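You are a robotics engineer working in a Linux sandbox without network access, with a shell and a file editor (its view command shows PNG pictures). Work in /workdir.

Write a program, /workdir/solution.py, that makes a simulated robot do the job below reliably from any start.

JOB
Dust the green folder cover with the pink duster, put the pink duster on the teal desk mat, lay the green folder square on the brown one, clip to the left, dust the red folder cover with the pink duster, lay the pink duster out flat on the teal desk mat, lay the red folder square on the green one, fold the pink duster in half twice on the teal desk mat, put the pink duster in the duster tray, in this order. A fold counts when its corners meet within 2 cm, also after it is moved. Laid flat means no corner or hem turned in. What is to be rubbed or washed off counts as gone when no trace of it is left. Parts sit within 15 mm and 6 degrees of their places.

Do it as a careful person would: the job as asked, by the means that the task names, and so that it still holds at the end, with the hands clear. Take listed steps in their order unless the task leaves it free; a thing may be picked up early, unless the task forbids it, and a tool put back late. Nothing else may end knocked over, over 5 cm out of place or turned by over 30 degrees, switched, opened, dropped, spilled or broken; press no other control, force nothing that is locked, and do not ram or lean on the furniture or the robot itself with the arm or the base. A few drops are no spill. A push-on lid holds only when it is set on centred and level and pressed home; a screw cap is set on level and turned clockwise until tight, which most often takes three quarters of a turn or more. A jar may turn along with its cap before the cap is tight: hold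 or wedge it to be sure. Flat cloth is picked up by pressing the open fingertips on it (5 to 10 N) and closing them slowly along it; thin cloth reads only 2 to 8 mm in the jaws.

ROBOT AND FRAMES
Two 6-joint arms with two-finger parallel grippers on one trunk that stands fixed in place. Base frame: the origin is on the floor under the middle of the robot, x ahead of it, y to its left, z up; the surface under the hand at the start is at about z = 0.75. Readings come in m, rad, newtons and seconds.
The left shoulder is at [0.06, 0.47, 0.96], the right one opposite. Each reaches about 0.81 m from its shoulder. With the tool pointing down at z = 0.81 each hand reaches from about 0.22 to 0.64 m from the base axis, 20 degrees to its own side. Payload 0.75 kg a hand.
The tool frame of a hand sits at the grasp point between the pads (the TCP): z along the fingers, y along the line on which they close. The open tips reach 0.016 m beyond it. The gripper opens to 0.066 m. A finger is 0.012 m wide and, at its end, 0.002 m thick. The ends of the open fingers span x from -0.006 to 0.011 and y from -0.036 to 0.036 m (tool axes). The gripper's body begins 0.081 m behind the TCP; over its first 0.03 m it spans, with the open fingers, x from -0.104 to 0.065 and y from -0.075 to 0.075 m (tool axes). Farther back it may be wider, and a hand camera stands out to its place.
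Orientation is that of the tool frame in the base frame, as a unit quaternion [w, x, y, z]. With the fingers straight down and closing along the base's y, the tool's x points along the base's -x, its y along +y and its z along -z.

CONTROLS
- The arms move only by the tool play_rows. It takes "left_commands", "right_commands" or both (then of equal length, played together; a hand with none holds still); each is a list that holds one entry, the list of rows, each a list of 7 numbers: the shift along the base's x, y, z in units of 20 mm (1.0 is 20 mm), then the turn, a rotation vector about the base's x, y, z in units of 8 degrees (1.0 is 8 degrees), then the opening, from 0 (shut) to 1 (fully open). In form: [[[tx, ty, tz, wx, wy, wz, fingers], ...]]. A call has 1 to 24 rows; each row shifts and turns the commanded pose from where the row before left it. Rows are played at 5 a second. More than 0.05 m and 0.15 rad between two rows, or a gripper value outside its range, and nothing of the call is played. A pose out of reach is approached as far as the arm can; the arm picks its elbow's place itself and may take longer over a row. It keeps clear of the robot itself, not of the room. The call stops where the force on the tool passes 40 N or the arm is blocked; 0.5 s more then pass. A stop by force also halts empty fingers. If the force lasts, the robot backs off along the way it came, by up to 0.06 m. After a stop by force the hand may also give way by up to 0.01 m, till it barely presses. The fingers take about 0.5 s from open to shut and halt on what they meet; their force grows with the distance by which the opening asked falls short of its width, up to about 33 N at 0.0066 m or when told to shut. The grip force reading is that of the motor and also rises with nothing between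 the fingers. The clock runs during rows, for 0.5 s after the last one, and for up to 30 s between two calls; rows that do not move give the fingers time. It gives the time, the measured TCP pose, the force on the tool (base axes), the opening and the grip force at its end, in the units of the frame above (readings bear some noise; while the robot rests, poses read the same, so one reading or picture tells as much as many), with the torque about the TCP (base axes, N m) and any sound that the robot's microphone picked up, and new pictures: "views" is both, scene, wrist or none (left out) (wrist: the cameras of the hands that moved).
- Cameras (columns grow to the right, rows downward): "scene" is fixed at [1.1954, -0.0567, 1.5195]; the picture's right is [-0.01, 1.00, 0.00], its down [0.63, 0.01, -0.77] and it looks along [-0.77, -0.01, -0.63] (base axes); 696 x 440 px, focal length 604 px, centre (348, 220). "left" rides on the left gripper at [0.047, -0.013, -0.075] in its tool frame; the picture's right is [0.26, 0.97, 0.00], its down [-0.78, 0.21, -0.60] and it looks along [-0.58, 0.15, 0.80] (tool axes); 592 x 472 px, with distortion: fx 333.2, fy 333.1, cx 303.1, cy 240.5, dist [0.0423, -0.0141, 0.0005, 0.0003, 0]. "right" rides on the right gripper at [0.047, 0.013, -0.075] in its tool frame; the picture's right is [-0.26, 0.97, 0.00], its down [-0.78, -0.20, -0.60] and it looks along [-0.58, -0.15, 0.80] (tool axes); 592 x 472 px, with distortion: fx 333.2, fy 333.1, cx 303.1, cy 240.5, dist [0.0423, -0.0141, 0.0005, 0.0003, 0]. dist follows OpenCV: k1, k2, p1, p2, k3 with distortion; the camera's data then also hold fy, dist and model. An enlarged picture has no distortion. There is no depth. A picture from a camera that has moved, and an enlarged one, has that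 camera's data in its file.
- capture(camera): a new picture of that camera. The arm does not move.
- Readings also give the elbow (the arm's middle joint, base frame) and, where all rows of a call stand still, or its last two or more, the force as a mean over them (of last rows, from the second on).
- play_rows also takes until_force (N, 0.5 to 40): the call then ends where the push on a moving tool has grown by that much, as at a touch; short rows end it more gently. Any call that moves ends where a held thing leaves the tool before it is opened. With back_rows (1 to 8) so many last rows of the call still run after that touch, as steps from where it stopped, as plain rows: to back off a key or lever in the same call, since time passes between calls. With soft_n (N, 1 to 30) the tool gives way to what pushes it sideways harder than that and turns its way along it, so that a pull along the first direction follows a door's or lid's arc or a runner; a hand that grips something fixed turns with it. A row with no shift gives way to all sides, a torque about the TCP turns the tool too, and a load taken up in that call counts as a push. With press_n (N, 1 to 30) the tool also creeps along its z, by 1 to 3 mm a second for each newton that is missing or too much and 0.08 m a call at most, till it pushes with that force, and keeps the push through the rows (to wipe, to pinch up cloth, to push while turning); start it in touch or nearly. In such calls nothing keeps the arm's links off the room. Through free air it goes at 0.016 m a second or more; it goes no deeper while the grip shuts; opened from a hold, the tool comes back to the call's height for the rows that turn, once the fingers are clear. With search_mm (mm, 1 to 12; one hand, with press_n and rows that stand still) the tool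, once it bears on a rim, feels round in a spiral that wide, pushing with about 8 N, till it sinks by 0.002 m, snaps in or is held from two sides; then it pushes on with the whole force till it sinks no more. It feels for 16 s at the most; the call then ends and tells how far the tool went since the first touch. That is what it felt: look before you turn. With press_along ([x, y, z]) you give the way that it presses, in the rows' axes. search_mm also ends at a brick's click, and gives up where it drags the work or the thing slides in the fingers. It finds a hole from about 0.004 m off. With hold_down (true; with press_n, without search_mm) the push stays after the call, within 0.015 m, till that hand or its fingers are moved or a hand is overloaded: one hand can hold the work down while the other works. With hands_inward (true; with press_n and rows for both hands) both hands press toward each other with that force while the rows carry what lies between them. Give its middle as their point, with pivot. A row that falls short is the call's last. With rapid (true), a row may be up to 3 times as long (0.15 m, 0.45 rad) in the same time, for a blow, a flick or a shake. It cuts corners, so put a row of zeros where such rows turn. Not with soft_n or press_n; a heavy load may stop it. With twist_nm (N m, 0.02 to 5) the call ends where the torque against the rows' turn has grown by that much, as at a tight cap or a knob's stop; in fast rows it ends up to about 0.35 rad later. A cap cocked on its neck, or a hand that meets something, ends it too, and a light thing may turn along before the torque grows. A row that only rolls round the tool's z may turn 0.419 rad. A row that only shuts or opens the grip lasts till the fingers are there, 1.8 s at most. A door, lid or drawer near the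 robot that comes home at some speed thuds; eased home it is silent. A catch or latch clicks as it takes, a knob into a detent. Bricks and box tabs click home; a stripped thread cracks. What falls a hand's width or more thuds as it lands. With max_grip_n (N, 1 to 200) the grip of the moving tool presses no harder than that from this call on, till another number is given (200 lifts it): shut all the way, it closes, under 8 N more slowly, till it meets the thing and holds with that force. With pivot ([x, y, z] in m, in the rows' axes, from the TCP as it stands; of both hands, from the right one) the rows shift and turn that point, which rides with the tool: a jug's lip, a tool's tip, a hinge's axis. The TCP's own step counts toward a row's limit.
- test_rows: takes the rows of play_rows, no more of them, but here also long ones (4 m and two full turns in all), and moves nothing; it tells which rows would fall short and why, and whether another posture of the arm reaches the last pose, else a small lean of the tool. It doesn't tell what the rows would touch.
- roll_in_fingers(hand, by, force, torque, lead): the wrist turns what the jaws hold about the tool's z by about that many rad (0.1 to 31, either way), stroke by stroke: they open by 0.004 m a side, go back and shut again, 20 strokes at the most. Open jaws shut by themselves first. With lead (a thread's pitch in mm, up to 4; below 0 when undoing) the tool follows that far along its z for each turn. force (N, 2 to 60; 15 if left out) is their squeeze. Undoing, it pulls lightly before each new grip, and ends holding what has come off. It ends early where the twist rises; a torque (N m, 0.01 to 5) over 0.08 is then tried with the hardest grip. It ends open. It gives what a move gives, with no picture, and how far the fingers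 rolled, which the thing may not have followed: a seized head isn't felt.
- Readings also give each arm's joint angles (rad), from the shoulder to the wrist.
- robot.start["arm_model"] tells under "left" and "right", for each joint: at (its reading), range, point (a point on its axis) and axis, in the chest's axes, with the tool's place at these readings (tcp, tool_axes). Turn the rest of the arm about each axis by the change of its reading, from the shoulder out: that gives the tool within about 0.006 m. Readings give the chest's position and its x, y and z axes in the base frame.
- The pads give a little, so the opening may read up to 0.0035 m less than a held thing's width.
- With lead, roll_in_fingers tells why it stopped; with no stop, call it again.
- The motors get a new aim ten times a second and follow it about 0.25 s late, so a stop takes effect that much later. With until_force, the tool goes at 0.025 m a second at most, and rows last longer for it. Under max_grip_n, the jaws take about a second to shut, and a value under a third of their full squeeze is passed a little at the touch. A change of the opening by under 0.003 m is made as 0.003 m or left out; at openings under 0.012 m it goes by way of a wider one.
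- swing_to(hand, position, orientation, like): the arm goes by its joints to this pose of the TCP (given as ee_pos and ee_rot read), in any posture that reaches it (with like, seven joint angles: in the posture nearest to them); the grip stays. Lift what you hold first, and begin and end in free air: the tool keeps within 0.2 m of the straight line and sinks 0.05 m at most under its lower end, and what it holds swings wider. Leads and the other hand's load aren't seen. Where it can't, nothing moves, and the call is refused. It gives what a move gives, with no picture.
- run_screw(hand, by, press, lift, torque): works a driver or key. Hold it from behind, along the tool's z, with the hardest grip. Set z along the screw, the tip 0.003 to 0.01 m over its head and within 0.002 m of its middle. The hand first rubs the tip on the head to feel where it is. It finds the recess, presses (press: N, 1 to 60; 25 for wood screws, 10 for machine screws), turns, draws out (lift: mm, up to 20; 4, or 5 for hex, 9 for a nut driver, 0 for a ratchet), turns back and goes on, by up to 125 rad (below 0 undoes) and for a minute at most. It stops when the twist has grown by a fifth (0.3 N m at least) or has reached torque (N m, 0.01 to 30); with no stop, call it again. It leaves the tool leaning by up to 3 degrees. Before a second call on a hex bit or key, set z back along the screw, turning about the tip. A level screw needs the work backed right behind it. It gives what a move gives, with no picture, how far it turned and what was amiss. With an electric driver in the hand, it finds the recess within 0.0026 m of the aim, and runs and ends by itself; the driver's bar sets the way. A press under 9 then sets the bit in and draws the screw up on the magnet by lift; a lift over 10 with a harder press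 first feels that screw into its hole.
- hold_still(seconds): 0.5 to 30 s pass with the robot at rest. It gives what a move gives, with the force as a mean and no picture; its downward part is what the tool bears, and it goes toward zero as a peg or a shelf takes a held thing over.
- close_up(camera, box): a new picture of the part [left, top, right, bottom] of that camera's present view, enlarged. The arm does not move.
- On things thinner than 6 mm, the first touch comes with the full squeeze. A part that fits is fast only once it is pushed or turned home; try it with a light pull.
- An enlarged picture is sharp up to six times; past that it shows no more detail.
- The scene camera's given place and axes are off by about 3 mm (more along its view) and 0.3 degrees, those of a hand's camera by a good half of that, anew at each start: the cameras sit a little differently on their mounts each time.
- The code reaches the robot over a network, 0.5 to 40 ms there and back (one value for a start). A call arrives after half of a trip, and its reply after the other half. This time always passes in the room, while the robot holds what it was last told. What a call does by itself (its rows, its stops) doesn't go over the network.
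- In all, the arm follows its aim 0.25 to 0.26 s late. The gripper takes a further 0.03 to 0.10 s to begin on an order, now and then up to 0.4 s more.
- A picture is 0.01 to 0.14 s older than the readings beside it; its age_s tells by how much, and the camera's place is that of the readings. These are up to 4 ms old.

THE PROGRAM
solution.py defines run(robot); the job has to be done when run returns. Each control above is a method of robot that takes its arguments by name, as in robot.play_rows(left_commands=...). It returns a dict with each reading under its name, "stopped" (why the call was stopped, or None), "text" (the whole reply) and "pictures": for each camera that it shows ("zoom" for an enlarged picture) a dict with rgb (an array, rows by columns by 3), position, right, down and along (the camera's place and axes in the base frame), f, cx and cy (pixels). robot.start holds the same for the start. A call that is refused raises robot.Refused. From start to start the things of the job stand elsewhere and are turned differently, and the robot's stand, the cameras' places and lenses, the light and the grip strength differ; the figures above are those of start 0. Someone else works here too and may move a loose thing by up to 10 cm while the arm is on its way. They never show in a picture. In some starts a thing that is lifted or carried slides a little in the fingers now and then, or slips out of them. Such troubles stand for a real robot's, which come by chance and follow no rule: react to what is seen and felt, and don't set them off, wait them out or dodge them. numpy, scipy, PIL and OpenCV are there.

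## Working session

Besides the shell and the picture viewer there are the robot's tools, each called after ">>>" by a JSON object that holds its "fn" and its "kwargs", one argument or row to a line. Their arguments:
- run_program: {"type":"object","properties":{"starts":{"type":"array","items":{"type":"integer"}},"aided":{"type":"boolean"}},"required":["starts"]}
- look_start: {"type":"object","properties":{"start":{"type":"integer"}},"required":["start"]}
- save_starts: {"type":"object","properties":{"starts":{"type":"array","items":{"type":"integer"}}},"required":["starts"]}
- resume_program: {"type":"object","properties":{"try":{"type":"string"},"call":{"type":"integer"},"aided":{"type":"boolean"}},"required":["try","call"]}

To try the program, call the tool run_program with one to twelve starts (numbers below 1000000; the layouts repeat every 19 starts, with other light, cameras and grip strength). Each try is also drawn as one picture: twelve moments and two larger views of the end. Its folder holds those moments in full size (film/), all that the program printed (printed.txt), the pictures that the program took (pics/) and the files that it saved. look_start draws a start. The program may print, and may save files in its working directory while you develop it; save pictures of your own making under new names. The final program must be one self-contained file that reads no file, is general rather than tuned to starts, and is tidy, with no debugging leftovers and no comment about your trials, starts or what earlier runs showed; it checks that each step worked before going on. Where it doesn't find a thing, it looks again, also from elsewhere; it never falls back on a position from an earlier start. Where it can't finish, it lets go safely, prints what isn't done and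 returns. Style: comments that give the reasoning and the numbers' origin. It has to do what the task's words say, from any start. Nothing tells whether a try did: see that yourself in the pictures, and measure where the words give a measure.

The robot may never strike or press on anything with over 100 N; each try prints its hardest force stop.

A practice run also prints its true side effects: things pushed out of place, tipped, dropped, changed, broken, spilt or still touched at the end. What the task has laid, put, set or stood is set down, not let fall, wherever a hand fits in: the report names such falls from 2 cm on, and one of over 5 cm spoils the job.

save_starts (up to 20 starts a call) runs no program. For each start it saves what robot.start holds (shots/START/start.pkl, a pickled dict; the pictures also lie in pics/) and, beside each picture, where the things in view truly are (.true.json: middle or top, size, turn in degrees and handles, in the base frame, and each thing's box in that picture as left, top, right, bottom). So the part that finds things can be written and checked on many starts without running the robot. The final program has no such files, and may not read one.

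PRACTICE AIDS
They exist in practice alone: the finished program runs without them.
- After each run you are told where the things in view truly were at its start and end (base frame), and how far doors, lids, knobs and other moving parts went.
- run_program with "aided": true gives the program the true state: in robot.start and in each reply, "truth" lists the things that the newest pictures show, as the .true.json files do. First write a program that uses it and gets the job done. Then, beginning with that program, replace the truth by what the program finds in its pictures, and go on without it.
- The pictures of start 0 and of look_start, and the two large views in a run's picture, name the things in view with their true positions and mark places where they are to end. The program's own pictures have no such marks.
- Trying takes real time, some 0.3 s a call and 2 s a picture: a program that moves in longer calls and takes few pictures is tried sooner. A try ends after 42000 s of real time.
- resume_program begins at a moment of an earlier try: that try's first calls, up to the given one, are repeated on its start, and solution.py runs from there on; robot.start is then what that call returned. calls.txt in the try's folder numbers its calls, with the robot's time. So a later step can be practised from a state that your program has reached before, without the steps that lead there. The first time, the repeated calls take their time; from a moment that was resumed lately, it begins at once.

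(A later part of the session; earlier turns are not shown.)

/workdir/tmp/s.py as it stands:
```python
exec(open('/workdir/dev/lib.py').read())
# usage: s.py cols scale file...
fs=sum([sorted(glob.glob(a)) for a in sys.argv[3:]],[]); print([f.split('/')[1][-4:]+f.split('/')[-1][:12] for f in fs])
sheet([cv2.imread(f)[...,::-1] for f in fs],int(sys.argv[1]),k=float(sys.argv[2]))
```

View /workdir/tmp/a.png

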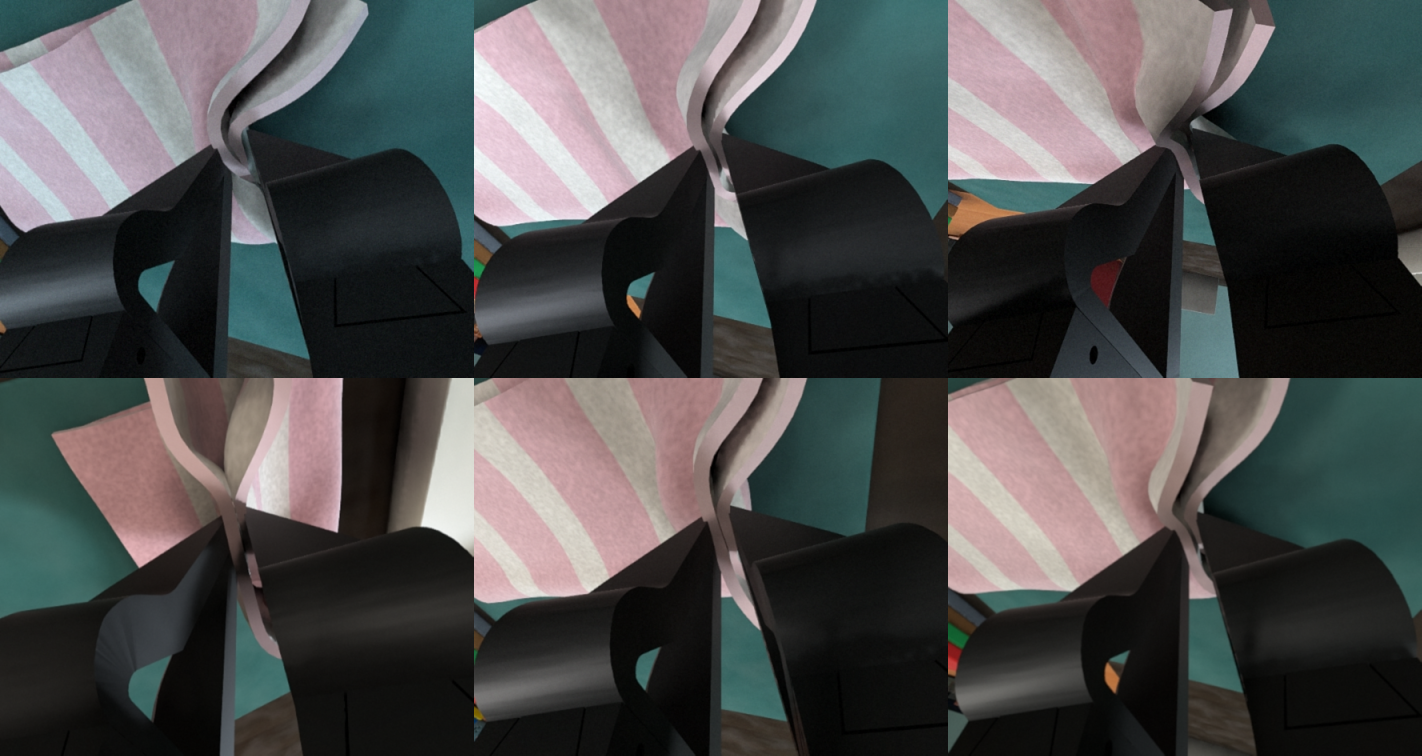

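```bash
cd /workdir; for s in 7020 7041; do grep "^## find.*teal\|^###" runs/025_start$s/trace.txt | cut -c1-70 | uniq | tr '\n' ';' | sed 's/## find from_scene//g'; echo; done; cat runs/025_start7040/printed.txt | head -5; n=$(grep -n 'Blocked' runs/025_start7040/trace.txt | head -1 | cut -d: -f1); sed -n "$((n-75)),$((n))p" runs/025_start7040/trace.txt | grep -v "^park\|^ " | cut -c1-190
```

```text
### clear the view;### find the desk mat; teal [442 -200 754] 1.7 0.98;### dust the green cover; teal [442 -200 754] 1.7 0.99;### put the duster on the mat;### lay the green folder on the brown one;### dust the red cover; teal [442 -200 754] 1.7 0.98;### lay the duster out flat;### lay the red folder on the green one;### put the tray back in its place;### fold the duster twice; teal [442 -200 754] 1.7 0.98;### put the duster in the tray;### leave the stack square;
### clear the view;### find the desk mat; teal [475 -82 754] -0.1 1.0;### dust the green cover; teal [475 -82 754] -0.1 1.0;### put the duster on the mat;### lay the green folder on the brown one;### dust the red cover; teal [475 -82 754] -0.1 1.0;### lay the duster out flat;### lay the red folder on the green one;### put the tray back in its place;### fold the duster twice; teal [472 -93 754] 1.0 1.0;### put the duster in the tray;### leave the stack square;
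Could not lay the green folder on the brown one: stopped in row 2 (right hand): the force on the tool passed its limit at 40 N (the readings are from after the stop); the commanded pose is now the measured one
Done.
# bearings 159 [-2 0 6] [-0.8  0.4  0.7]
pick:1544 t=180.1 r [359 -82 824] e=[-3 -5 2] ln=54 F=[-3 -5 4] w=60.0 g=0 q4=2.1 
pick:1545 t=181.4 r [368 -42 804] e=[-4 -6 2] ln=55 F=[-4 -6 4] w=60.0 g=0 q4=2.2 
pick:1546 t=182.4 r [372 -27 792] e=[-3 -7 1] ln=55 F=[-4 -5 4] w=60.0 g=0 q4=2.2 
## tab green[380 65 806]-1/0 red f[386 130 792]0/0
pick:1553 t=186.0 r [373 -10 867] e=[-2 -5 -16] ln=68 F=[2 1 -7] w=14.2 g=28 q4=2.3 
## raised green[379 81 843]-1/19 red f[386 130 792]0/0 tray[385 114 767]0/0
pick:1559 t=187.2 r [370 -19 920] e=[-5 1 -18] ln=68 F=[6 8 -10] w=13.6 g=26 q4=2.1 
carry_over:1563 t=192.5 r [409 -709 936] e=[-4 3 -2] ln=71 F=[-7 10 -2] w=14.2 g=28  
## carried green[413 -616 905]4/24 brown[430 -575 771]1/0 grey [430 -575 757]0/0
# moved? brown [12 -1 0] 0.31
## find follow brown [430 -583 778] 0.6 0.31
put:1572 t=194.2 r [410 -713 895] e=[-6 2 1] ln=70 F=[-6 8 -2] w=14.2 g=28  
put:1574 t=195.9 r [413 -714 858] e=[-6 0 2] ln=71 F=[-8 8 1] w=13.8 g=27  
put:1581 t=197.8 r [412 -723 788] e=[-7 0 1] ln=57 F=[3 -5 -2] w=65.9 g=1  
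feel_down:284 t=198.5 r [413 -722 786] e=[-6 1 5] ln=57 F=[-2 3 3] w=65.8 g=0  
feel_down:284 t=199.4 r [413 -721 780] e=[-6 2 5] ln=57 F=[-2 2 4] w=65.8 g=0  
feel_down:284 t=200.1 r [412 -721 774] e=[-7 2 5] ln=57 F=[-5 5 4] w=65.8 g=0  
feel_down:284 t=200.8 r [412 -721 774] e=[-7 2 11] ln=57 F=[-7 6 11] w=64.8 g=0  
## lowered green[417 -629 785]3/0 brown[430 -575 771]1/0 grey [430 -575 757]0/0
put:1585 t=203.8 r [417 -800 870] e=[-4 8 -11] ln=58 F=[0 1 -4] w=65.8 g=0  
# moved? brown [14 -1 0] 0.34
## find follow brown [432 -583 778] 0.6 0.34
## find from_scene green [417 -636 792] 3.0 0.4
from_hand:752 t=213.2 r [210 -551 1133] e=[-3 4 3] ln=5 F=[-2 3 -6] w=65.8 g=0  
## find from_hand green [416 -637 792] 2.9 0.89
## square green[417 -629 785]3/0
# protrudes 23 [-0.  1.  0.]
push:1441 t=221.3 r [579 -509 833] e=[-4 3 6] ln=2 F=[1 -1 3] w=30.4 g=0  
push:1442 t=222.4 r [583 -510 808] e=[-3 5 6] ln=0 F=[2 0 2] w=30.4 g=0  
push:1443 t=223.4 r [581 -511 799] e=[-4 5 7] ln=0 F=[2 0 3] w=30.4 g=0  
feel_down:284 t=224.1 r [581 -512 794] e=[-4 4 6] ln=0 F=[2 0 3] w=30.4 g=0  
feel_down:284 t=224.8 r [581 -511 791] e=[-4 5 7] ln=0 F=[1 0 6] w=30.6 g=0  
feel_down:284 t=225.5 r [582 -511 791] e=[-4 4 11] ln=0 F=[2 0 10] w=30.9 g=1  
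push:1447 t=227.7 r [573 -412 824] e=[-9 -1 -2] ln=1 F=[-8 -2 -1] w=30.4 g=0  
push:1448 t=229.0 r [583 -411 790] e=[-7 -1 4] ln=1 F=[-7 0 3] w=30.4 g=0  
push:1449 t=230.1 r [584 -416 776] e=[-5 3 6] ln=1 F=[0 0 2] w=30.4 g=0  
push:1451 t=231.1 r [581 -430 770] e=[-6 3 5] ln=1 F=[-5 1 3] w=30.4 g=0  
push:1454 t=231.8 r [582 -454 767] e=[-6 3 1] ln=0 F=[6 2 1] w=30.6 g=0  
push:1455 t=232.5 r [581 -453 766] e=[-8 7 -4] ln=0 F=[10 2 -2] w=30.4 g=0  
push:1456 t=234.2 r [582 -433 876] e=[-6 -2 -13] ln=1 F=[0 -1 -4] w=30.4 g=0  
push:1441 t=236.6 r [413 -613 836] e=[-2 1 9] ln=1 F=[2 0 3] w=65.9 g=0  
push:1442 t=237.7 r [414 -613 808] e=[-2 2 9] ln=0 F=[1 -1 3] w=65.9 g=0  
push:1443 t=238.6 r [414 -613 798] e=[-2 3 9] ln=0 F=[2 1 4] w=65.9 g=0  
feel_down:284 t=239.4 r [414 -613 794] e=[-2 3 9] ln=0 F=[2 1 3] w=65.9 g=0  
feel_down:284 t=240.2 r [414 -613 792] e=[-2 3 10] ln=0 F=[1 0 6] w=65.8 g=0  
feel_down:284 t=240.9 r [415 -613 791] e=[-1 3 14] ln=0 F=[-3 2 13] w=65.1 g=0  
push:1447 t=243.1 r [404 -514 829] e=[-5 0 3] ln=1 F=[7 -1 -2] w=65.9 g=0  
push:1448 t=244.2 r [412 -515 805] e=[-2 -1 8] ln=1 F=[0 -1 3] w=65.9 g=0  
push:1449 t=245.3 r [410 -517 791] e=[-2 5 11] ln=0 F=[-3 1 8] w=65.9 g=0  
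push:1451 t=246.3 r [411 -517 791] e=[-1 20 17] ln=1 F=[-12 11 24] w=65.9 g=0  
push:1454 t=247.3 r [420 -552 791] e=[7 26 22] ln=1 F=[-8 14 28] w=65.9 g=0  
push:1455 t=248.5 r [419 -553 791] e=[0 0 0] ln=1 F=[0 -1 4] w=65.9 g=0  stopped in row 2 (right hand): the force on the tool passed its limit at 40 N (the reading
Traceback (most recent call last):
```

```bash
cd /workdir; grep -h "^# protrudes" runs/02[2345]_*/trace.txt | awk '{print $3}' | sort -n | uniq -c | awk '{printf "%s:%s ",$2,$1}'; echo; grep -B1 "^# protrudes \(1[1-9]\|[2-9][0-9]\)" runs/02[2345]_*/trace.txt | cut -c6-150; ls runs/025_start7040/v*square*; cat runs/025_start7040/pics/000_scene.json | cut -c1-300
```

```text
0:270 1:29 2:12 3:2 4:2 23:1 24:1 26:1 
025_start7040/trace.txt-## square green[417 -629 785]3/0
025_start7040/trace.txt:# protrudes 23 [-0.  1.  0.]

025_start7040/trace.txt-## square green[423 -664 785]3/0
025_start7040/trace.txt:# protrudes 24 [-0.  1.  0.]

025_start7040/trace.txt-## square green[437 -586 785]-1/0
025_start7040/trace.txt:# protrudes 26 [-0.  1.  0.]
runs/025_start7040/v014_square_scene.pkl
runs/025_start7040/v014_square_scene.png
runs/025_start7040/v015_square_scene.pkl
runs/025_start7040/v015_square_scene.png
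runs/025_start7040/v016_square_scene.pkl
runs/025_start7040/v016_square_scene.png
runs/025_start7040/v017_square_scene.pkl
runs/025_start7040/v017_square_scene.png
runs/025_start7040/v018_square_scene.pkl
runs/025_start7040/v018_square_scene.png
runs/025_start7040/v019_square_scene.pkl
runs/025_start7040/v019_square_scene.png
runs/025_start7040/v020_square_scene.pkl
runs/025_start7040/v020_square_scene.png
runs/025_start7040/v021_square_scene.pkl
runs/025_start7040/v021_square_scene.png
runs/025_start7040/v035_square_scene.pkl
runs/025_start7040/v035_square_scene.png
runs/025_start7040/v036_square_scene.pkl
runs/025_start7040/v036_square_scene.png
{"position": [0.4714, -0.7774, 1.6202], "right": [0.9627, 0.2704, 0.0], "down": [0.2112, -0.752, -0.6244], "along": [-0.1689, 0.6011, -0.7811], "f": 480.2, "cx": 348.0, "cy": 220.0, "age_s": 0.028}
```

```bash
cd /workdir; python tmp/s.py 2 1 runs/025_start7040/v01[456]_square_scene.png runs/025_start7040/pics/000_scene.png; grep "^## square\|^# protr\|^## find.*\(brown\|green\)\|^### " runs/025_start7040/trace.txt | sed -n '/lay the green/,/dust the red/p' | cut -c1-130
```

```text
['7040v014_square_', '7040v015_square_', '7040v016_square_', '7040000_scene.pn']
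### lay the green folder on the brown one
## find from_scene brown [430 -583 778] 0.6 0.41
## find from_hand brown [419 -582 778] 1.1 0.78
## find from_scene green [386 92 813] 0.7 0.98
## find from_scene green [381 56 813] -0.5 0.97
## find from_scene brown [430 -583 778] 0.6 0.41
## find from_hand brown [419 -582 778] 1.1 0.8
## find follow brown [430 -583 778] 0.6 0.31
## find follow brown [432 -583 778] 0.6 0.34
## find from_scene green [417 -636 792] 3.0 0.4
## find from_hand green [416 -637 792] 2.9 0.89
## square green[417 -629 785]3/0
# protrudes 23 [-0.  1.  0.]
### lay the green folder on the brown one
## find from_scene green [429 -677 813] 2.9 0.28
## find from_hand green [470 250 813] 0.0 0.0
## find from_hand green [470 -120 813] 0.0 0.0
## find from_hand green [416 -687 813] 3.1 0.74
## find follow brown [430 -584 778] 0.5 0.36
## find from_scene green [423 -671 792] 3.0 0.28
## find from_hand green [424 -672 792] 2.9 0.87
## square green[423 -664 785]3/0
# protrudes 24 [-0.  1.  0.]
## find from_scene green [421 -708 792] 3.1 0.11
## find from_hand green [424 -708 792] 3.2 0.91
## square green[422 -701 785]3/0
# protrudes 0 [-0.  1.  0.]
## find from_scene green [429 -587 792] -6.5 0.48
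## find from_hand green [431 -586 792] -6.6 0.91
## square green[430 -580 785]-6/0
# protrudes 0 [-0.  1.  0.]
## find from_scene green [431 -581 792] -4.8 0.49
## find from_hand green [432 -579 792] -4.9 0.87
## square green[431 -575 785]-5/0
# protrudes 0 [-0.  1.  0.]
## find from_scene green [436 -593 792] -1.5 0.47
## find from_hand green [436 -593 792] -1.3 0.91
## square green[437 -586 785]-1/0
# protrudes 26 [-0.  1.  0.]
## find from_scene green [436 -628 792] -1.3 0.41
## find from_hand green [438 -628 792] -1.3 0.92
## square green[436 -621 785]-1/0
# protrudes 0 [-0.  1.  0.]
## find from_scene green [437 -586 792] -0.1 0.47
## find from_hand green [437 -587 792] -0.0 0.91
## square green[437 -580 785]0/0
# protrudes 0 [-0.  1.  0.]
### dust the red cover
```

View /workdir/tmp/a.png

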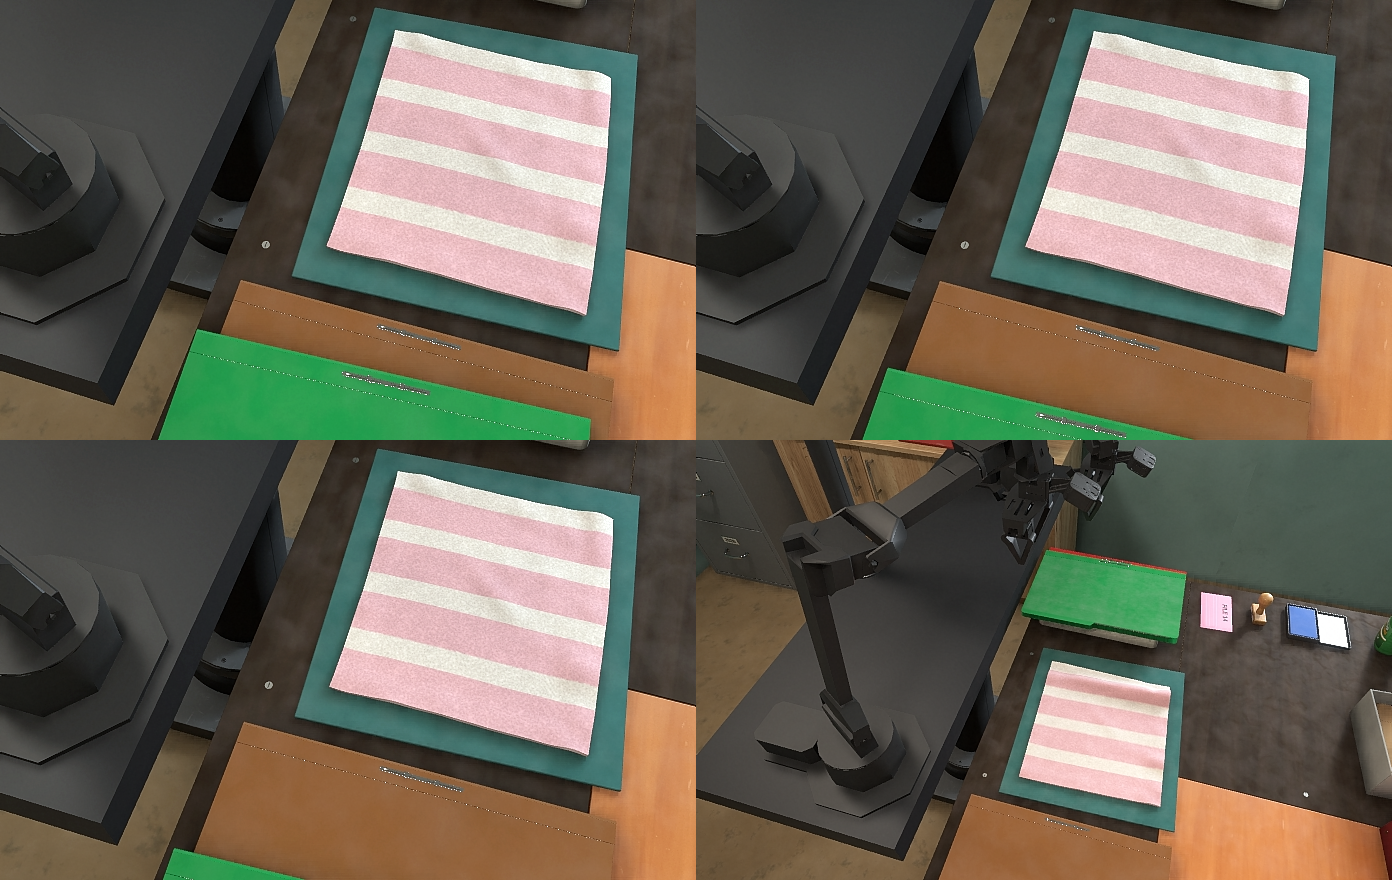

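```bash
cd /workdir && wc -l dev/m_*.py && cat dev/ed.py dev/build2.sh && sed -n 1,400p dev/m_job.py
```

```text
   65 dev/m_dbg.py
 1079 dev/m_job.py
   80 dev/m_kin.py
  212 dev/m_move.py
  317 dev/m_see.py
 1753 total
def sub(f,old,new,n=1):
    s=open(f).read(); assert s.count(old)==n,(f,old[:60],s.count(old)); open(f,'w').write(s.replace(old,new))
def between(f,a,b,new):
    s=open(f).read(); i=s.index(a); j=s.index(b,i) if b else len(s); open(f,'w').write(s[:i]+new+s[j:])
M,J,S,D='dev/m_move.py','dev/m_job.py','dev/m_see.py','dev/m_dbg.py'
#!/bin/sh
cd /workdir; cat dev/m_kin.py dev/m_move.py dev/m_see.py dev/m_dbg.py dev/m_job.py dev/$1.py > solution.py; python -m py_compile solution.py


# ----------------------------------------------------------------------------- the desk

DUSTER_LENGTH, DUSTER_WIDTH = 0.270, 0.297      # along and across its stripes
SHAPES = {"teal": (MAT_SIZE, MAT_OUTLINE, 0.004), "pale": (TRAY_SIZE, TRAY_OUTLINE, 0.035)}
NAMES = {"teal": "desk mat", "pale": "tray"}
# The cover, which ends 22 mm short of the spine, as 10 by 6 patches of about 35 mm.
PATCHES = np.array([(u, v) for u in np.linspace(-0.164, 0.164, 10) for v in np.linspace(-0.093, 0.0775, 6)])


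def level(v):
    return unit(v * vec(1, 1, 0))


def azimuth(v):
    return np.degrees(np.arctan2(v[1], v[0]))


def park(*hands):
    """Take empty hands up and back to their waiting places."""
    for hand in hands:
        hand.go_by(hand.upright)
    paths = [hand.path() for hand in hands]
    for path in paths:
        path.to(at_height(path.tip, max(path.tip[2], 0.90)))
        path.to(vec(np.clip(path.tip[0] - 0.08, 0.24, 0.40), (path.tip[1] + path.hand.park[1]) / 2, 1.0))
        path.to(path.hand.park, path.hand.park_rot, JAW)
    play(*paths)
    for hand in hands:
        hand.settle()


def locate(view, colour, height, near=None, tilt_doubt=1e-4):
    """Pose of a rigid thing in one picture and the share of its outline that is seen.
    It is sought at the place given, or else all over the desk."""
    size, shape, thickness = SHAPES.get(colour, (FOLDER_SIZE, FOLDER_OUTLINE, FOLDER_THICKNESS))
    image = without_fingers(likeness(view, colour), view.hand)
    if near is None:
        pose, _ = search_pose(view, image, height, size, shape, thickness)
    else:
        pose, _ = fit_pose(view, image, Pose(*near.middle[:2], height, near.yaw), shape, thickness)
    if colour == "pale":
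        image, thickness = lit_face(view, image, pose, size), 0.0
    elif colour != "teal":
        # A folder shows the edge of its top, except at the spine, which is coloured down to its foot.
        image, thickness = np.where(spine_zone(view, pose), image, lit_face(view, image, pose, size)), thickness * (shape[1][:, 1:2] > 0.9)
    pose, share = refine_pose(view, image, pose, shape, thickness, tilt_doubt)
    # Beyond the arms' reach there are other things of like colours.
    return pose, share * (pose.middle[0] < 0.70)


class Desk:
    """Finds the things of the job, with the scene camera and from the hands."""

    def __init__(self, robot, left, right):
        self.robot, self.left, self.right = robot, left, right
        self.gain, self.whole, self.mat = 1.0, View(robot.start["pictures"]["scene"]), None

    def look(self):
        return View(self.robot.capture(camera="scene")["pictures"]["scene"], self.gain)

    def look_at(self, pose, half=0.22):
        box = self.whole.box([pose.at(u, v) for u in (-half, half) for v in (-half, half)])
        return View(self.robot.close_up(camera="scene", box=box)["pictures"]["zoom"], self.gain)

    def from_scene(self, colour, height, near):
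        pose, share = (near, 0.0) if near is None else locate(self.look_at(near), colour, height, near)
        if share < 0.75:
            found, _ = locate(self.look(), colour, height)
            pose, share = max(locate(self.look_at(found), colour, height, found), (pose, share), key=lambda entry: entry[1])
        return pose, share

    def from_hand(self, colour, height, near):
        """From this far behind and above, a folder lies clear of the fingers in the hand's picture. The hand's
        turn is some degrees off there, which the mat's outline in the same picture puts right."""
        hand, side = (self.left, 1) if near.middle[1] > 0.05 else (self.right, -1)
        play(hand.path().to(vec(max(near.middle[0] - 0.22, 0.16), near.middle[1] - side * 0.09, 1.13), pointing(0, 5), JAW), views="wrist")
        view, tcp = hand.view(), hand.tcp
        park(hand)
        if self.mat and colour != "teal":
            rotation, shift, support = fit_camera_to_mat(view, self.mat, tcp, (0.004, 0.06))
            view = view.corrected(rotation, tcp, shift) if support >= 20 else view
        return max((locate(view, colour, height, guess, 0.006) for guess in (near, None)), key=lambda entry: entry[1])

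    def find(self, colour, height, near=None):
        """The pose of the thing of that colour whose top is at that height. Where the scene camera does not
        show it well, a free hand looks: first where the thing is expected, then all along the desk."""
        looks = [(self.from_scene, near, 0.6)]
        if not (self.left.holding or self.right.holding):
            places = [near] * (near is not None) + [Pose(0.47, y, height, 0) for y in (0.25, -0.12, -0.5)]
            looks += [(self.from_hand, place, 0.5) for place in places]
        for look, place, enough in looks + [(self.from_scene, near, 0.38)]:
            pose, share = look(colour, height, place)
            note_find(self, look.__name__, colour, pose, share) #D
            if share > enough:
                return pose
        raise Failed(f"the {NAMES.get(colour, colour + ' folder')} was not found")

    def find_mat(self):
        first = self.mat is None
        self.mat = self.find("teal", MAT_TOP, self.mat)
        if first:
            self.gain = colour_gain(self.look_at(self.mat), self.mat)

    def has_moved(self, colour, pose):
        """Whether a thing, which a hand may now partly hide, has left the pose."""
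        now, share = locate(self.look_at(pose), colour, pose.middle[2], pose)
        note("# moved?", colour, mm(now.middle - pose.middle), round(share, 2)) #D
        return share < 0.2 or np.linalg.norm(now.middle - pose.middle) > 0.008

    def follow(self, colour, pose, least=0.012):
        """The pose of a thing that is now partly covered: the one given, unless it is clearly seen
        at least that far from it."""
        if self.has_moved(colour, pose):
            now, share = self.from_scene(colour, pose.middle[2], pose)
            note_find(self, "follow", colour, now, share) #D
            if share > 0.33 and least < np.linalg.norm(now.middle - pose.middle) < 0.13:
                return now
        return pose

    def protrusion(self, colour, pose):
        """Where a covered folder shows most beyond its outline at that pose: the point of its edge, the
        outward direction and how far. The brown one is judged by its spine alone, as wood is brown too."""
        view = self.look_at(pose)
        image, worst = likeness(view, colour), (pose.middle, pose.left, 0.0)
        stations, normals = silhouette(view, pose, outline(FOLDER_CORNERS, 0.04), 0.0)
        for outward in [pose.left] if colour == "brown" else [pose.left, -pose.left, pose.ahead, -pose.ahead]:
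            points = stations[normals @ outward > 0.99]
            offsets, clarities = np.transpose([find_hem(view, image, point, outward, 0.06, FOLDER_THICKNESS) for point in points])
            offsets = offsets * (clarities > 0.35) * (offsets > 0)
            # Weighting by the offsets picks the middle of a shifted side, and the end of a turned one.
            weights = offsets / (offsets.sum() + 1e-9)
            if np.count_nonzero(offsets) > 1 and weights @ offsets > worst[2]:
                worst = weights @ (points + np.outer(offsets, outward)), outward, weights @ offsets
        return worst

    def greyness(self, colour, cover):
        """For each patch of a cover, its weakest colour channel over its strongest; NaN where it is hidden.
        Dust adds 0.1 to 0.2, and the camera's grain up to 0.01."""
        view = self.look_at(cover)
        keep("cover", view, dict(cover=cover.__dict__)) #D
        spots = Plan(Pose(0, 0, 0, 0), -0.010, 0.0101, -0.010, 0.0101, 0.002).points.reshape(-1, 3)
        points = cover.middle + (np.c_[PATCHES, np.zeros(len(PATCHES))][:, None] + spots) @ cover.axes.T
        colours = np.array([np.median(view.sample(view.rgb[..., channel], points), axis=1) for channel in range(3)])
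        seen = np.median(view.sample(likeness(view, colour), points), axis=1) > 0.3
        return np.where(seen, colours.min(0) / (colours.max(0) + 1e-6), np.nan)

    def duster_outline(self):
        """Corners of the duster's silhouette: near left, near right, far right, far left.
        Also the share of the area between them that the cloth fills."""
        mat = self.mat
        view = self.look_at(mat, 0.30)
        image, plan = likeness(view, "pale"), Plan(mat.moved(0, 0, z=CLOTH_TOP - MAT_TOP), -0.3, 0.3, -0.32, 0.32, 0.002)
        labels, count = ndimage.label(ndimage.binary_opening(view.sample(image, plan.points) > 0.5, iterations=2))
        on_mat = (np.abs(plan.local[..., :2]) < vec(*MAT_SIZE) / 2).all(-1)
        weight = np.bincount(labels.ravel(), (np.nan_to_num(view.sample(likeness(view, "pink"), plan.points)) + on_mat).ravel())
        if not count or weight[1:].max() < 800:
            raise Failed("the duster is not on the mat")
        points = plan.points[labels == 1 + weight[1:].argmax()]
        angle = np.radians((cv2.minAreaRect(np.float32(points[:, :2]))[2] + 45) % 90 - 45)
        ahead, left = turn(Z, angle).T[:2]
        corners = []
        for u, v in ((-1, 1), (-1, -1), (1, -1), (1, 1)):
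            rough = points[(points @ (u * ahead + v * left)).argmax()]
            fine = find_corner(view, image, rough, u * ahead, v * left, reach=0.015)
            corners.append(rough if fine is None else fine)
        corners = np.array(corners)
        return corners, len(points) * plan.cell**2 / (cv2.contourArea(np.float32(corners[:, :2])) + 1e-6)

    def strip_corner(self, guess, first, second):
        """A corner of the silhouette of the duster folded once, which is two layers high."""
        view = self.look_at(Pose(*guess, 0), 0.10)
        return find_corner(view, likeness(view, "pale"), at_height(guess, MAT_TOP + 0.012), first, second, 0.011)


def shortfall(corners):
    """By how much the shortest side or diagonal falls short of that of the duster lying flat."""
    diagonal = np.hypot(DUSTER_LENGTH, DUSTER_WIDTH)
    flat = {(0, 1): DUSTER_WIDTH, (2, 3): DUSTER_WIDTH, (1, 2): DUSTER_LENGTH, (0, 3): DUSTER_LENGTH, (0, 2): diagonal, (1, 3): diagonal}
    return max(length - np.linalg.norm(corners[a] - corners[b]) for (a, b), length in flat.items())


# ----------------------------------------------------------------------------- the duster

INSET = 0.020                   # the corners are held this far in from the side hems
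SPAN = DUSTER_WIDTH - 2 * INSET
BITE = 0.023                    # how much of a single hem goes into the jaws
GRIP_FORCE = 28                 # N; with no force given, the jaws stall on cloth at 3 to 6 N
# The top layer of the first fold comes to lie inside the second one, which pushes its ends out by 19 mm in all
# (pi times the cloth's thickness). Laid this far to the right, it stands out as much at either end.
TOP_SHIFT = 0.012
MIDWAY = 0.065                  # from the hems of the duster folded once to its middle


class Bite:
    """A pinch at an edge of the duster: one finger stands on the mat outside the edge, the other on the
    cloth. Closing turns the edge up between the jaws, which then hold it by its faces."""

    def __init__(self, hand, edge, inward, yaw, depth, gap, lean, roll=0.0):
        self.hand, self.inward, self.opening, self.landed = hand, inward, depth + gap, None
        half_rise = self.opening / 2 * np.sin(np.radians(lean))
        self.tip = at_height(edge + inward * (depth - self.opening / 2), MAT_TOP + half_rise + 0.001)
        rot = turn(inward, np.radians(roll)) @ pointing(yaw, lean, azimuth(inward))
        # Any further lean that the reach needs is about the closing line, so that both tips stay down.
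        self.rot = hand.within_reach(self.tip + 0.02 * Z, rot, rot[:, 1], 0.013)
        if self.rot[2, 2] > -0.68:
            self.rot = hand.within_reach(self.tip, hand.within_reach(self.tip, rot, margin=-0.01), rot[:, 1], 0.01)


def hover(bites, back=0.0):
    paths = [b.hand.path().to(b.tip - back + vec(-0.02, 0, 0.19), b.rot, JAW).to(b.tip - back + 0.11 * Z, b.rot, step=0.025) for b in bites]
    play(*paths, views="wrist")


def pinch(bites, press, follow=0.0):
    """Carry out the bites and lift a little. follow is how far the hand is sent inward as it closes, in half
    openings: a little over 1, as the arm gives, keeps the inner finger still, so that it drags no layer along."""
    play(*[b.hand.path().to(b.tip + 0.05 * Z, b.rot, b.opening, step=0.025) for b in bites])
    log("low", bites, wrist=True) #D
    steer(*[(b.hand, b.tip + 0.022 * Z, b.rot) for b in bites])
    steer(*[(b.hand, b.tip + 0.003 * Z, b.rot) for b in bites], step=0.008)
    for bite in bites:
        bite.landed = bite.hand.tip
    log("down", bites) #D
    paths = [b.hand.path().to(rows=4).by(b.inward * follow * b.opening / 2, grip=0, rows=4).to(rows=3) for b in bites]
    play(*paths, press_n=press, press_along=[0, 0, -1], max_grip_n=GRIP_FORCE)
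    log("shut", bites) #D
    for bite in bites:
        # The push has left the aim about 8 mm under the tips, wherever it was before.
        bite.hand.aim = at_height(bite.hand.aim, bite.hand.tip[2] - 0.008)
    play(*[b.hand.path().to(b.hand.tip + 0.045 * Z + 0.012 * b.inward, step=0.015) for b in bites], views="wrist")
    log("lifted", bites) #D


def let_go(hands, outward, opening):
    """Open so that the inner finger stays put and the turned-up edge falls flat, then rise."""
    for hand in hands:
        hand.holding = False
    play(*[hand.path().by(outward * opening / 2, grip=opening, rows=4).by(0.09 * Z, step=0.025) for hand in hands])


def put_back(bites):
    steer(*[(b.hand, at_height(b.hand.tip - 0.012 * b.inward, b.tip[2] + 0.010), b.rot) for b in bites])
    let_go([b.hand for b in bites], -bites[0].inward, bites[0].opening)
    park(*[b.hand for b in bites])


class Duster:
    """Everything that is done with the duster."""

    def __init__(self, desk):
        self.desk = desk
        self.left, self.right = self.hands = desk.left, desk.right
        self.held = {}          # for each hand on the hem, its orientation with the hem along y
        self.dusty = {}         # for each cover, its greyness before it was wiped
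        self.packet = None      # the corner where the folded duster's hems meet, and the way from there to its fold
        self.reached_tray = False

    def calibrate(self, hand, new_posture=False):
        """Correct the hand's readings by where its camera sees the mat's outline."""
        doubt = (0.004, 0.06) if new_posture or not hand.calibrated else (0.002, 0.015)
        rotation, shift, support = fit_camera_to_mat(hand.view(), self.desk.mat, hand.tcp, doubt)
        note("# cal", hand.side, support, mm(shift), np.degrees(Rotation.from_matrix(rotation).as_rotvec()).round(1)) #D
        if support >= 25:
            hand.correct(rotation, shift)
            hand.upright = hand.bearings
            if not hand.calibrated:
                hand.calibrated, hand.gain = True, colour_gain(hand.view(), self.desk.mat)

    def corner_bites(self, corners, depth, lean):
        left = level(corners[0] - corners[1])
        ahead = np.cross(left, Z)
        # With the tips nearer than 0.245 m the hands' bodies would meet; leaning apart gains 3.8 mm a degree.
        roll = np.clip((0.245 + 2 * INSET - np.linalg.norm(corners[0] - corners[1])) / 0.0038, 0, 30)
        return [Bite(hand, corner - side * INSET * left, ahead, azimuth(ahead) - side * 90, depth, 0.009, lean, -side * roll)
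                for hand, corner, side in zip(self.hands, corners, (1, -1))]

    def corners_from_hands(self, guesses, reach):
        """The left and right near corners of the cloth on the mat, each as the hand over it sees it."""
        left = level(guesses[0] - guesses[1])
        views = [hand.view() for hand in self.hands]
        return [find_corner(view, likeness(view, "pale"), guess, -np.cross(left, Z), side * left, reach=reach)
                for view, guess, side in zip(views, guesses, (1, -1))]

    def take_near_corners(self):
        """Take the duster by its two near corners, one in each hand. Where it lies folded once, the hands
        lean less, so that the outer fingers pass over the lower layer and take the top one alone."""
        for attempt in range(6):
            self.desk.find_mat()
            corners, _ = self.desk.duster_outline()
            note_corners("scene", corners, range(4)) #D
            if np.linalg.norm(corners[0] - corners[1]) < 0.17:
                raise Failed("the duster lies too bunched for two hands")
            doubled = max(np.linalg.norm(corners[:2] - corners[:1:-1], axis=1)) < 0.7 * DUSTER_LENGTH
            lean = 5 - attempt % 3 * 2 if doubled else 9
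            hover(self.corner_bites(corners, BITE, lean))
            if self.desk.has_moved("teal", self.desk.mat) and attempt < 2:
                park(*self.hands)
                continue
            for hand in self.hands:
                self.calibrate(hand)
            seen = self.corners_from_hands(corners, 0.02)
            note_corners("wrist", seen, (0, 1)) #D
            if attempt < 2 and all(corner is None for corner in seen):
                park(*self.hands)
                continue
            near_left, near_right = (old if new is None else new for old, new in zip(corners, seen))
            near_left = near_left - doubled * TOP_SHIFT * level(near_left - near_right)
            bites = self.corner_bites([near_left, near_right], BITE + 0.002 * (attempt % 3), lean)
            pinch(bites, 6 + attempt / 2)
            if all(EMPTY < hand.width < (0.0036 if doubled else JAW) for hand in self.hands):
                for bite in bites:
                    bite.hand.holding = True
                    self.held[bite.hand] = turn(Z, -np.radians(azimuth(bite.inward))) @ bite.rot
                return
            put_back(bites)
        raise Failed("the duster's corners could not be picked up")

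    def hem_ends(self, hem):
        """The hands' places for the held hem to lie taut across that pose."""
        return [(hand, hem.at(0, side * (SPAN / 2 + 0.002), 0.003), hem.axes @ self.held[hand])
                for hand, side in zip(self.hands, (1, -1))]

    def lay_down(self):
        """The free hem lands first; the hands come back and down on an arc that keeps the cloth taut and
        drags it by 2 cm, so that no hem stays turned under."""
        mat = self.desk.mat
        ends, ahead, length = self.hem_ends(Pose(*mat.at(-0.145 + BITE, 0), mat.yaw)), mat.ahead, DUSTER_LENGTH - BITE
        travel(ends, [ahead * (length + 0.032) + Z * (length + 0.05)], 0.04)
        arc = [(1.0, 1.0), (0.46, 0.69), (0.18, 0.37), (0.04, 0.145)]
        travel(ends, [ahead * (length + 0.032) + Z * (length + 0.025)] + [ahead * (out * length + 0.012) + Z * up * length for out, up in arc])
        steer(*[(hand, tip + 0.008 * Z, rot) for hand, tip, rot in ends])
        let_go(self.hands, -ahead, BITE + 0.009)
        park(*self.hands)

    def lay_by_corner(self, hand):
        """Lay down the duster that hangs from one hand only: drawn along the mat's diagonal, it opens out."""
        mat, side = self.desk.mat, 1 if hand is self.left else -1
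        end, rot = mat.at(-0.145 + BITE, side * SPAN / 2), mat.axes @ self.held[hand]
        inward = level(mat.at(DUSTER_LENGTH, -side * DUSTER_WIDTH) - mat.middle)
        travel([(hand, end, rot)], [inward * out + Z * up for out, up in ((0.22, 0.38), (0.22, 0.32), (0.08, 0.20), (0.01, 0.08), (0.0, 0.03))], 0.03)
        steer((hand, end + 0.011 * Z, rot))
        let_go([hand], -mat.ahead, BITE + 0.009)
        park(hand)

    def set_down(self):
        """Lay the duster on the mat, by as many corners as are still in the fingers."""
        for hand in self.hands:
            hand.holding &= hand.width > EMPTY
        holders = [hand for hand in self.hands if hand.holding]
        if holders:
            play(*[hand.path().to(at_height(hand.aim, max(hand.aim[2], 0.95)), step=0.03) for hand in self.hands])
        if len(holders) == 2:
            self.lay_down()
        elif holders:
            park(*[hand for hand in self.hands if not hand.holding])
            self.lay_by_corner(*holders)

    def lies_flat(self):
        corners, filled = self.desk.duster_outline()
        note_corners(f"laid short={shortfall(corners) * 1000:.0f} filled={filled:.2f}", corners, range(4)) #D
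        # The least that can turn in, a corner's tip, shortens a diagonal by 19 mm.
        return shortfall(corners) < 0.014 and filled > 0.95

    def lay_flat(self):
        for _ in range(4):
            if not self.left.holding:
                self.take_near_corners()
            self.lay_down()
            if self.lies_flat():
                return
        raise Failed("the duster does not lie flat")

    # -- dusting

    # The fingertip keeps to this part of a cover, where the folder is supported and cannot tip.
    # The cloth under it cleans about 4 cm to each side, given some 7 cm of rubbing.
    WIPE_LOW, WIPE_HIGH = vec(-0.154, -0.081), vec(0.154, 0.077)

    def whole_cover(self):
        """Strokes over all of a cover: lanes, then round the rim, with a scrub at each corner."""
        (near, right), (far, left) = self.WIPE_LOW, self.WIPE_HIGH
        lanes = [[(near, v), (far, v)][::(-1) ** (i + 1)] for i, v in enumerate(np.linspace(left, right, 7))]
        rim = [vec(near, right), vec(far, right), vec(far, left), vec(near, left), vec(near, right)]
        return lanes + [self.scrub(corner) for corner in rim]

    def scrub(self, spot):
        """Twice round a small square that holds the spot."""
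        middle = np.clip(spot, self.WIPE_LOW + 0.02, self.WIPE_HIGH - 0.02)
        out = 0.02 * np.sign(middle)
        return [middle + out * signs for signs in [(1, 1), (-1, 1), (1, -1)] * 2 + [(1, 1)]]

    def hold_aside(self):
        """Hang the duster over the robot's stand, where it hides nothing from the scene camera."""
        travel([(hand, hand.aim, hand.aim_rot) for hand in self.hands], [0.10 * Z], 0.03)
        travel(self.hem_ends(Pose(0.38, 0, 1.12, 0)), [0 * Z, vec(-0.20, 0, 0.04)], 0.04)

    def rub_along(self, tips, step=MAX_SHIFT):
        """The left hand goes through these places. The right one keeps its corner, so that the duster can be
```

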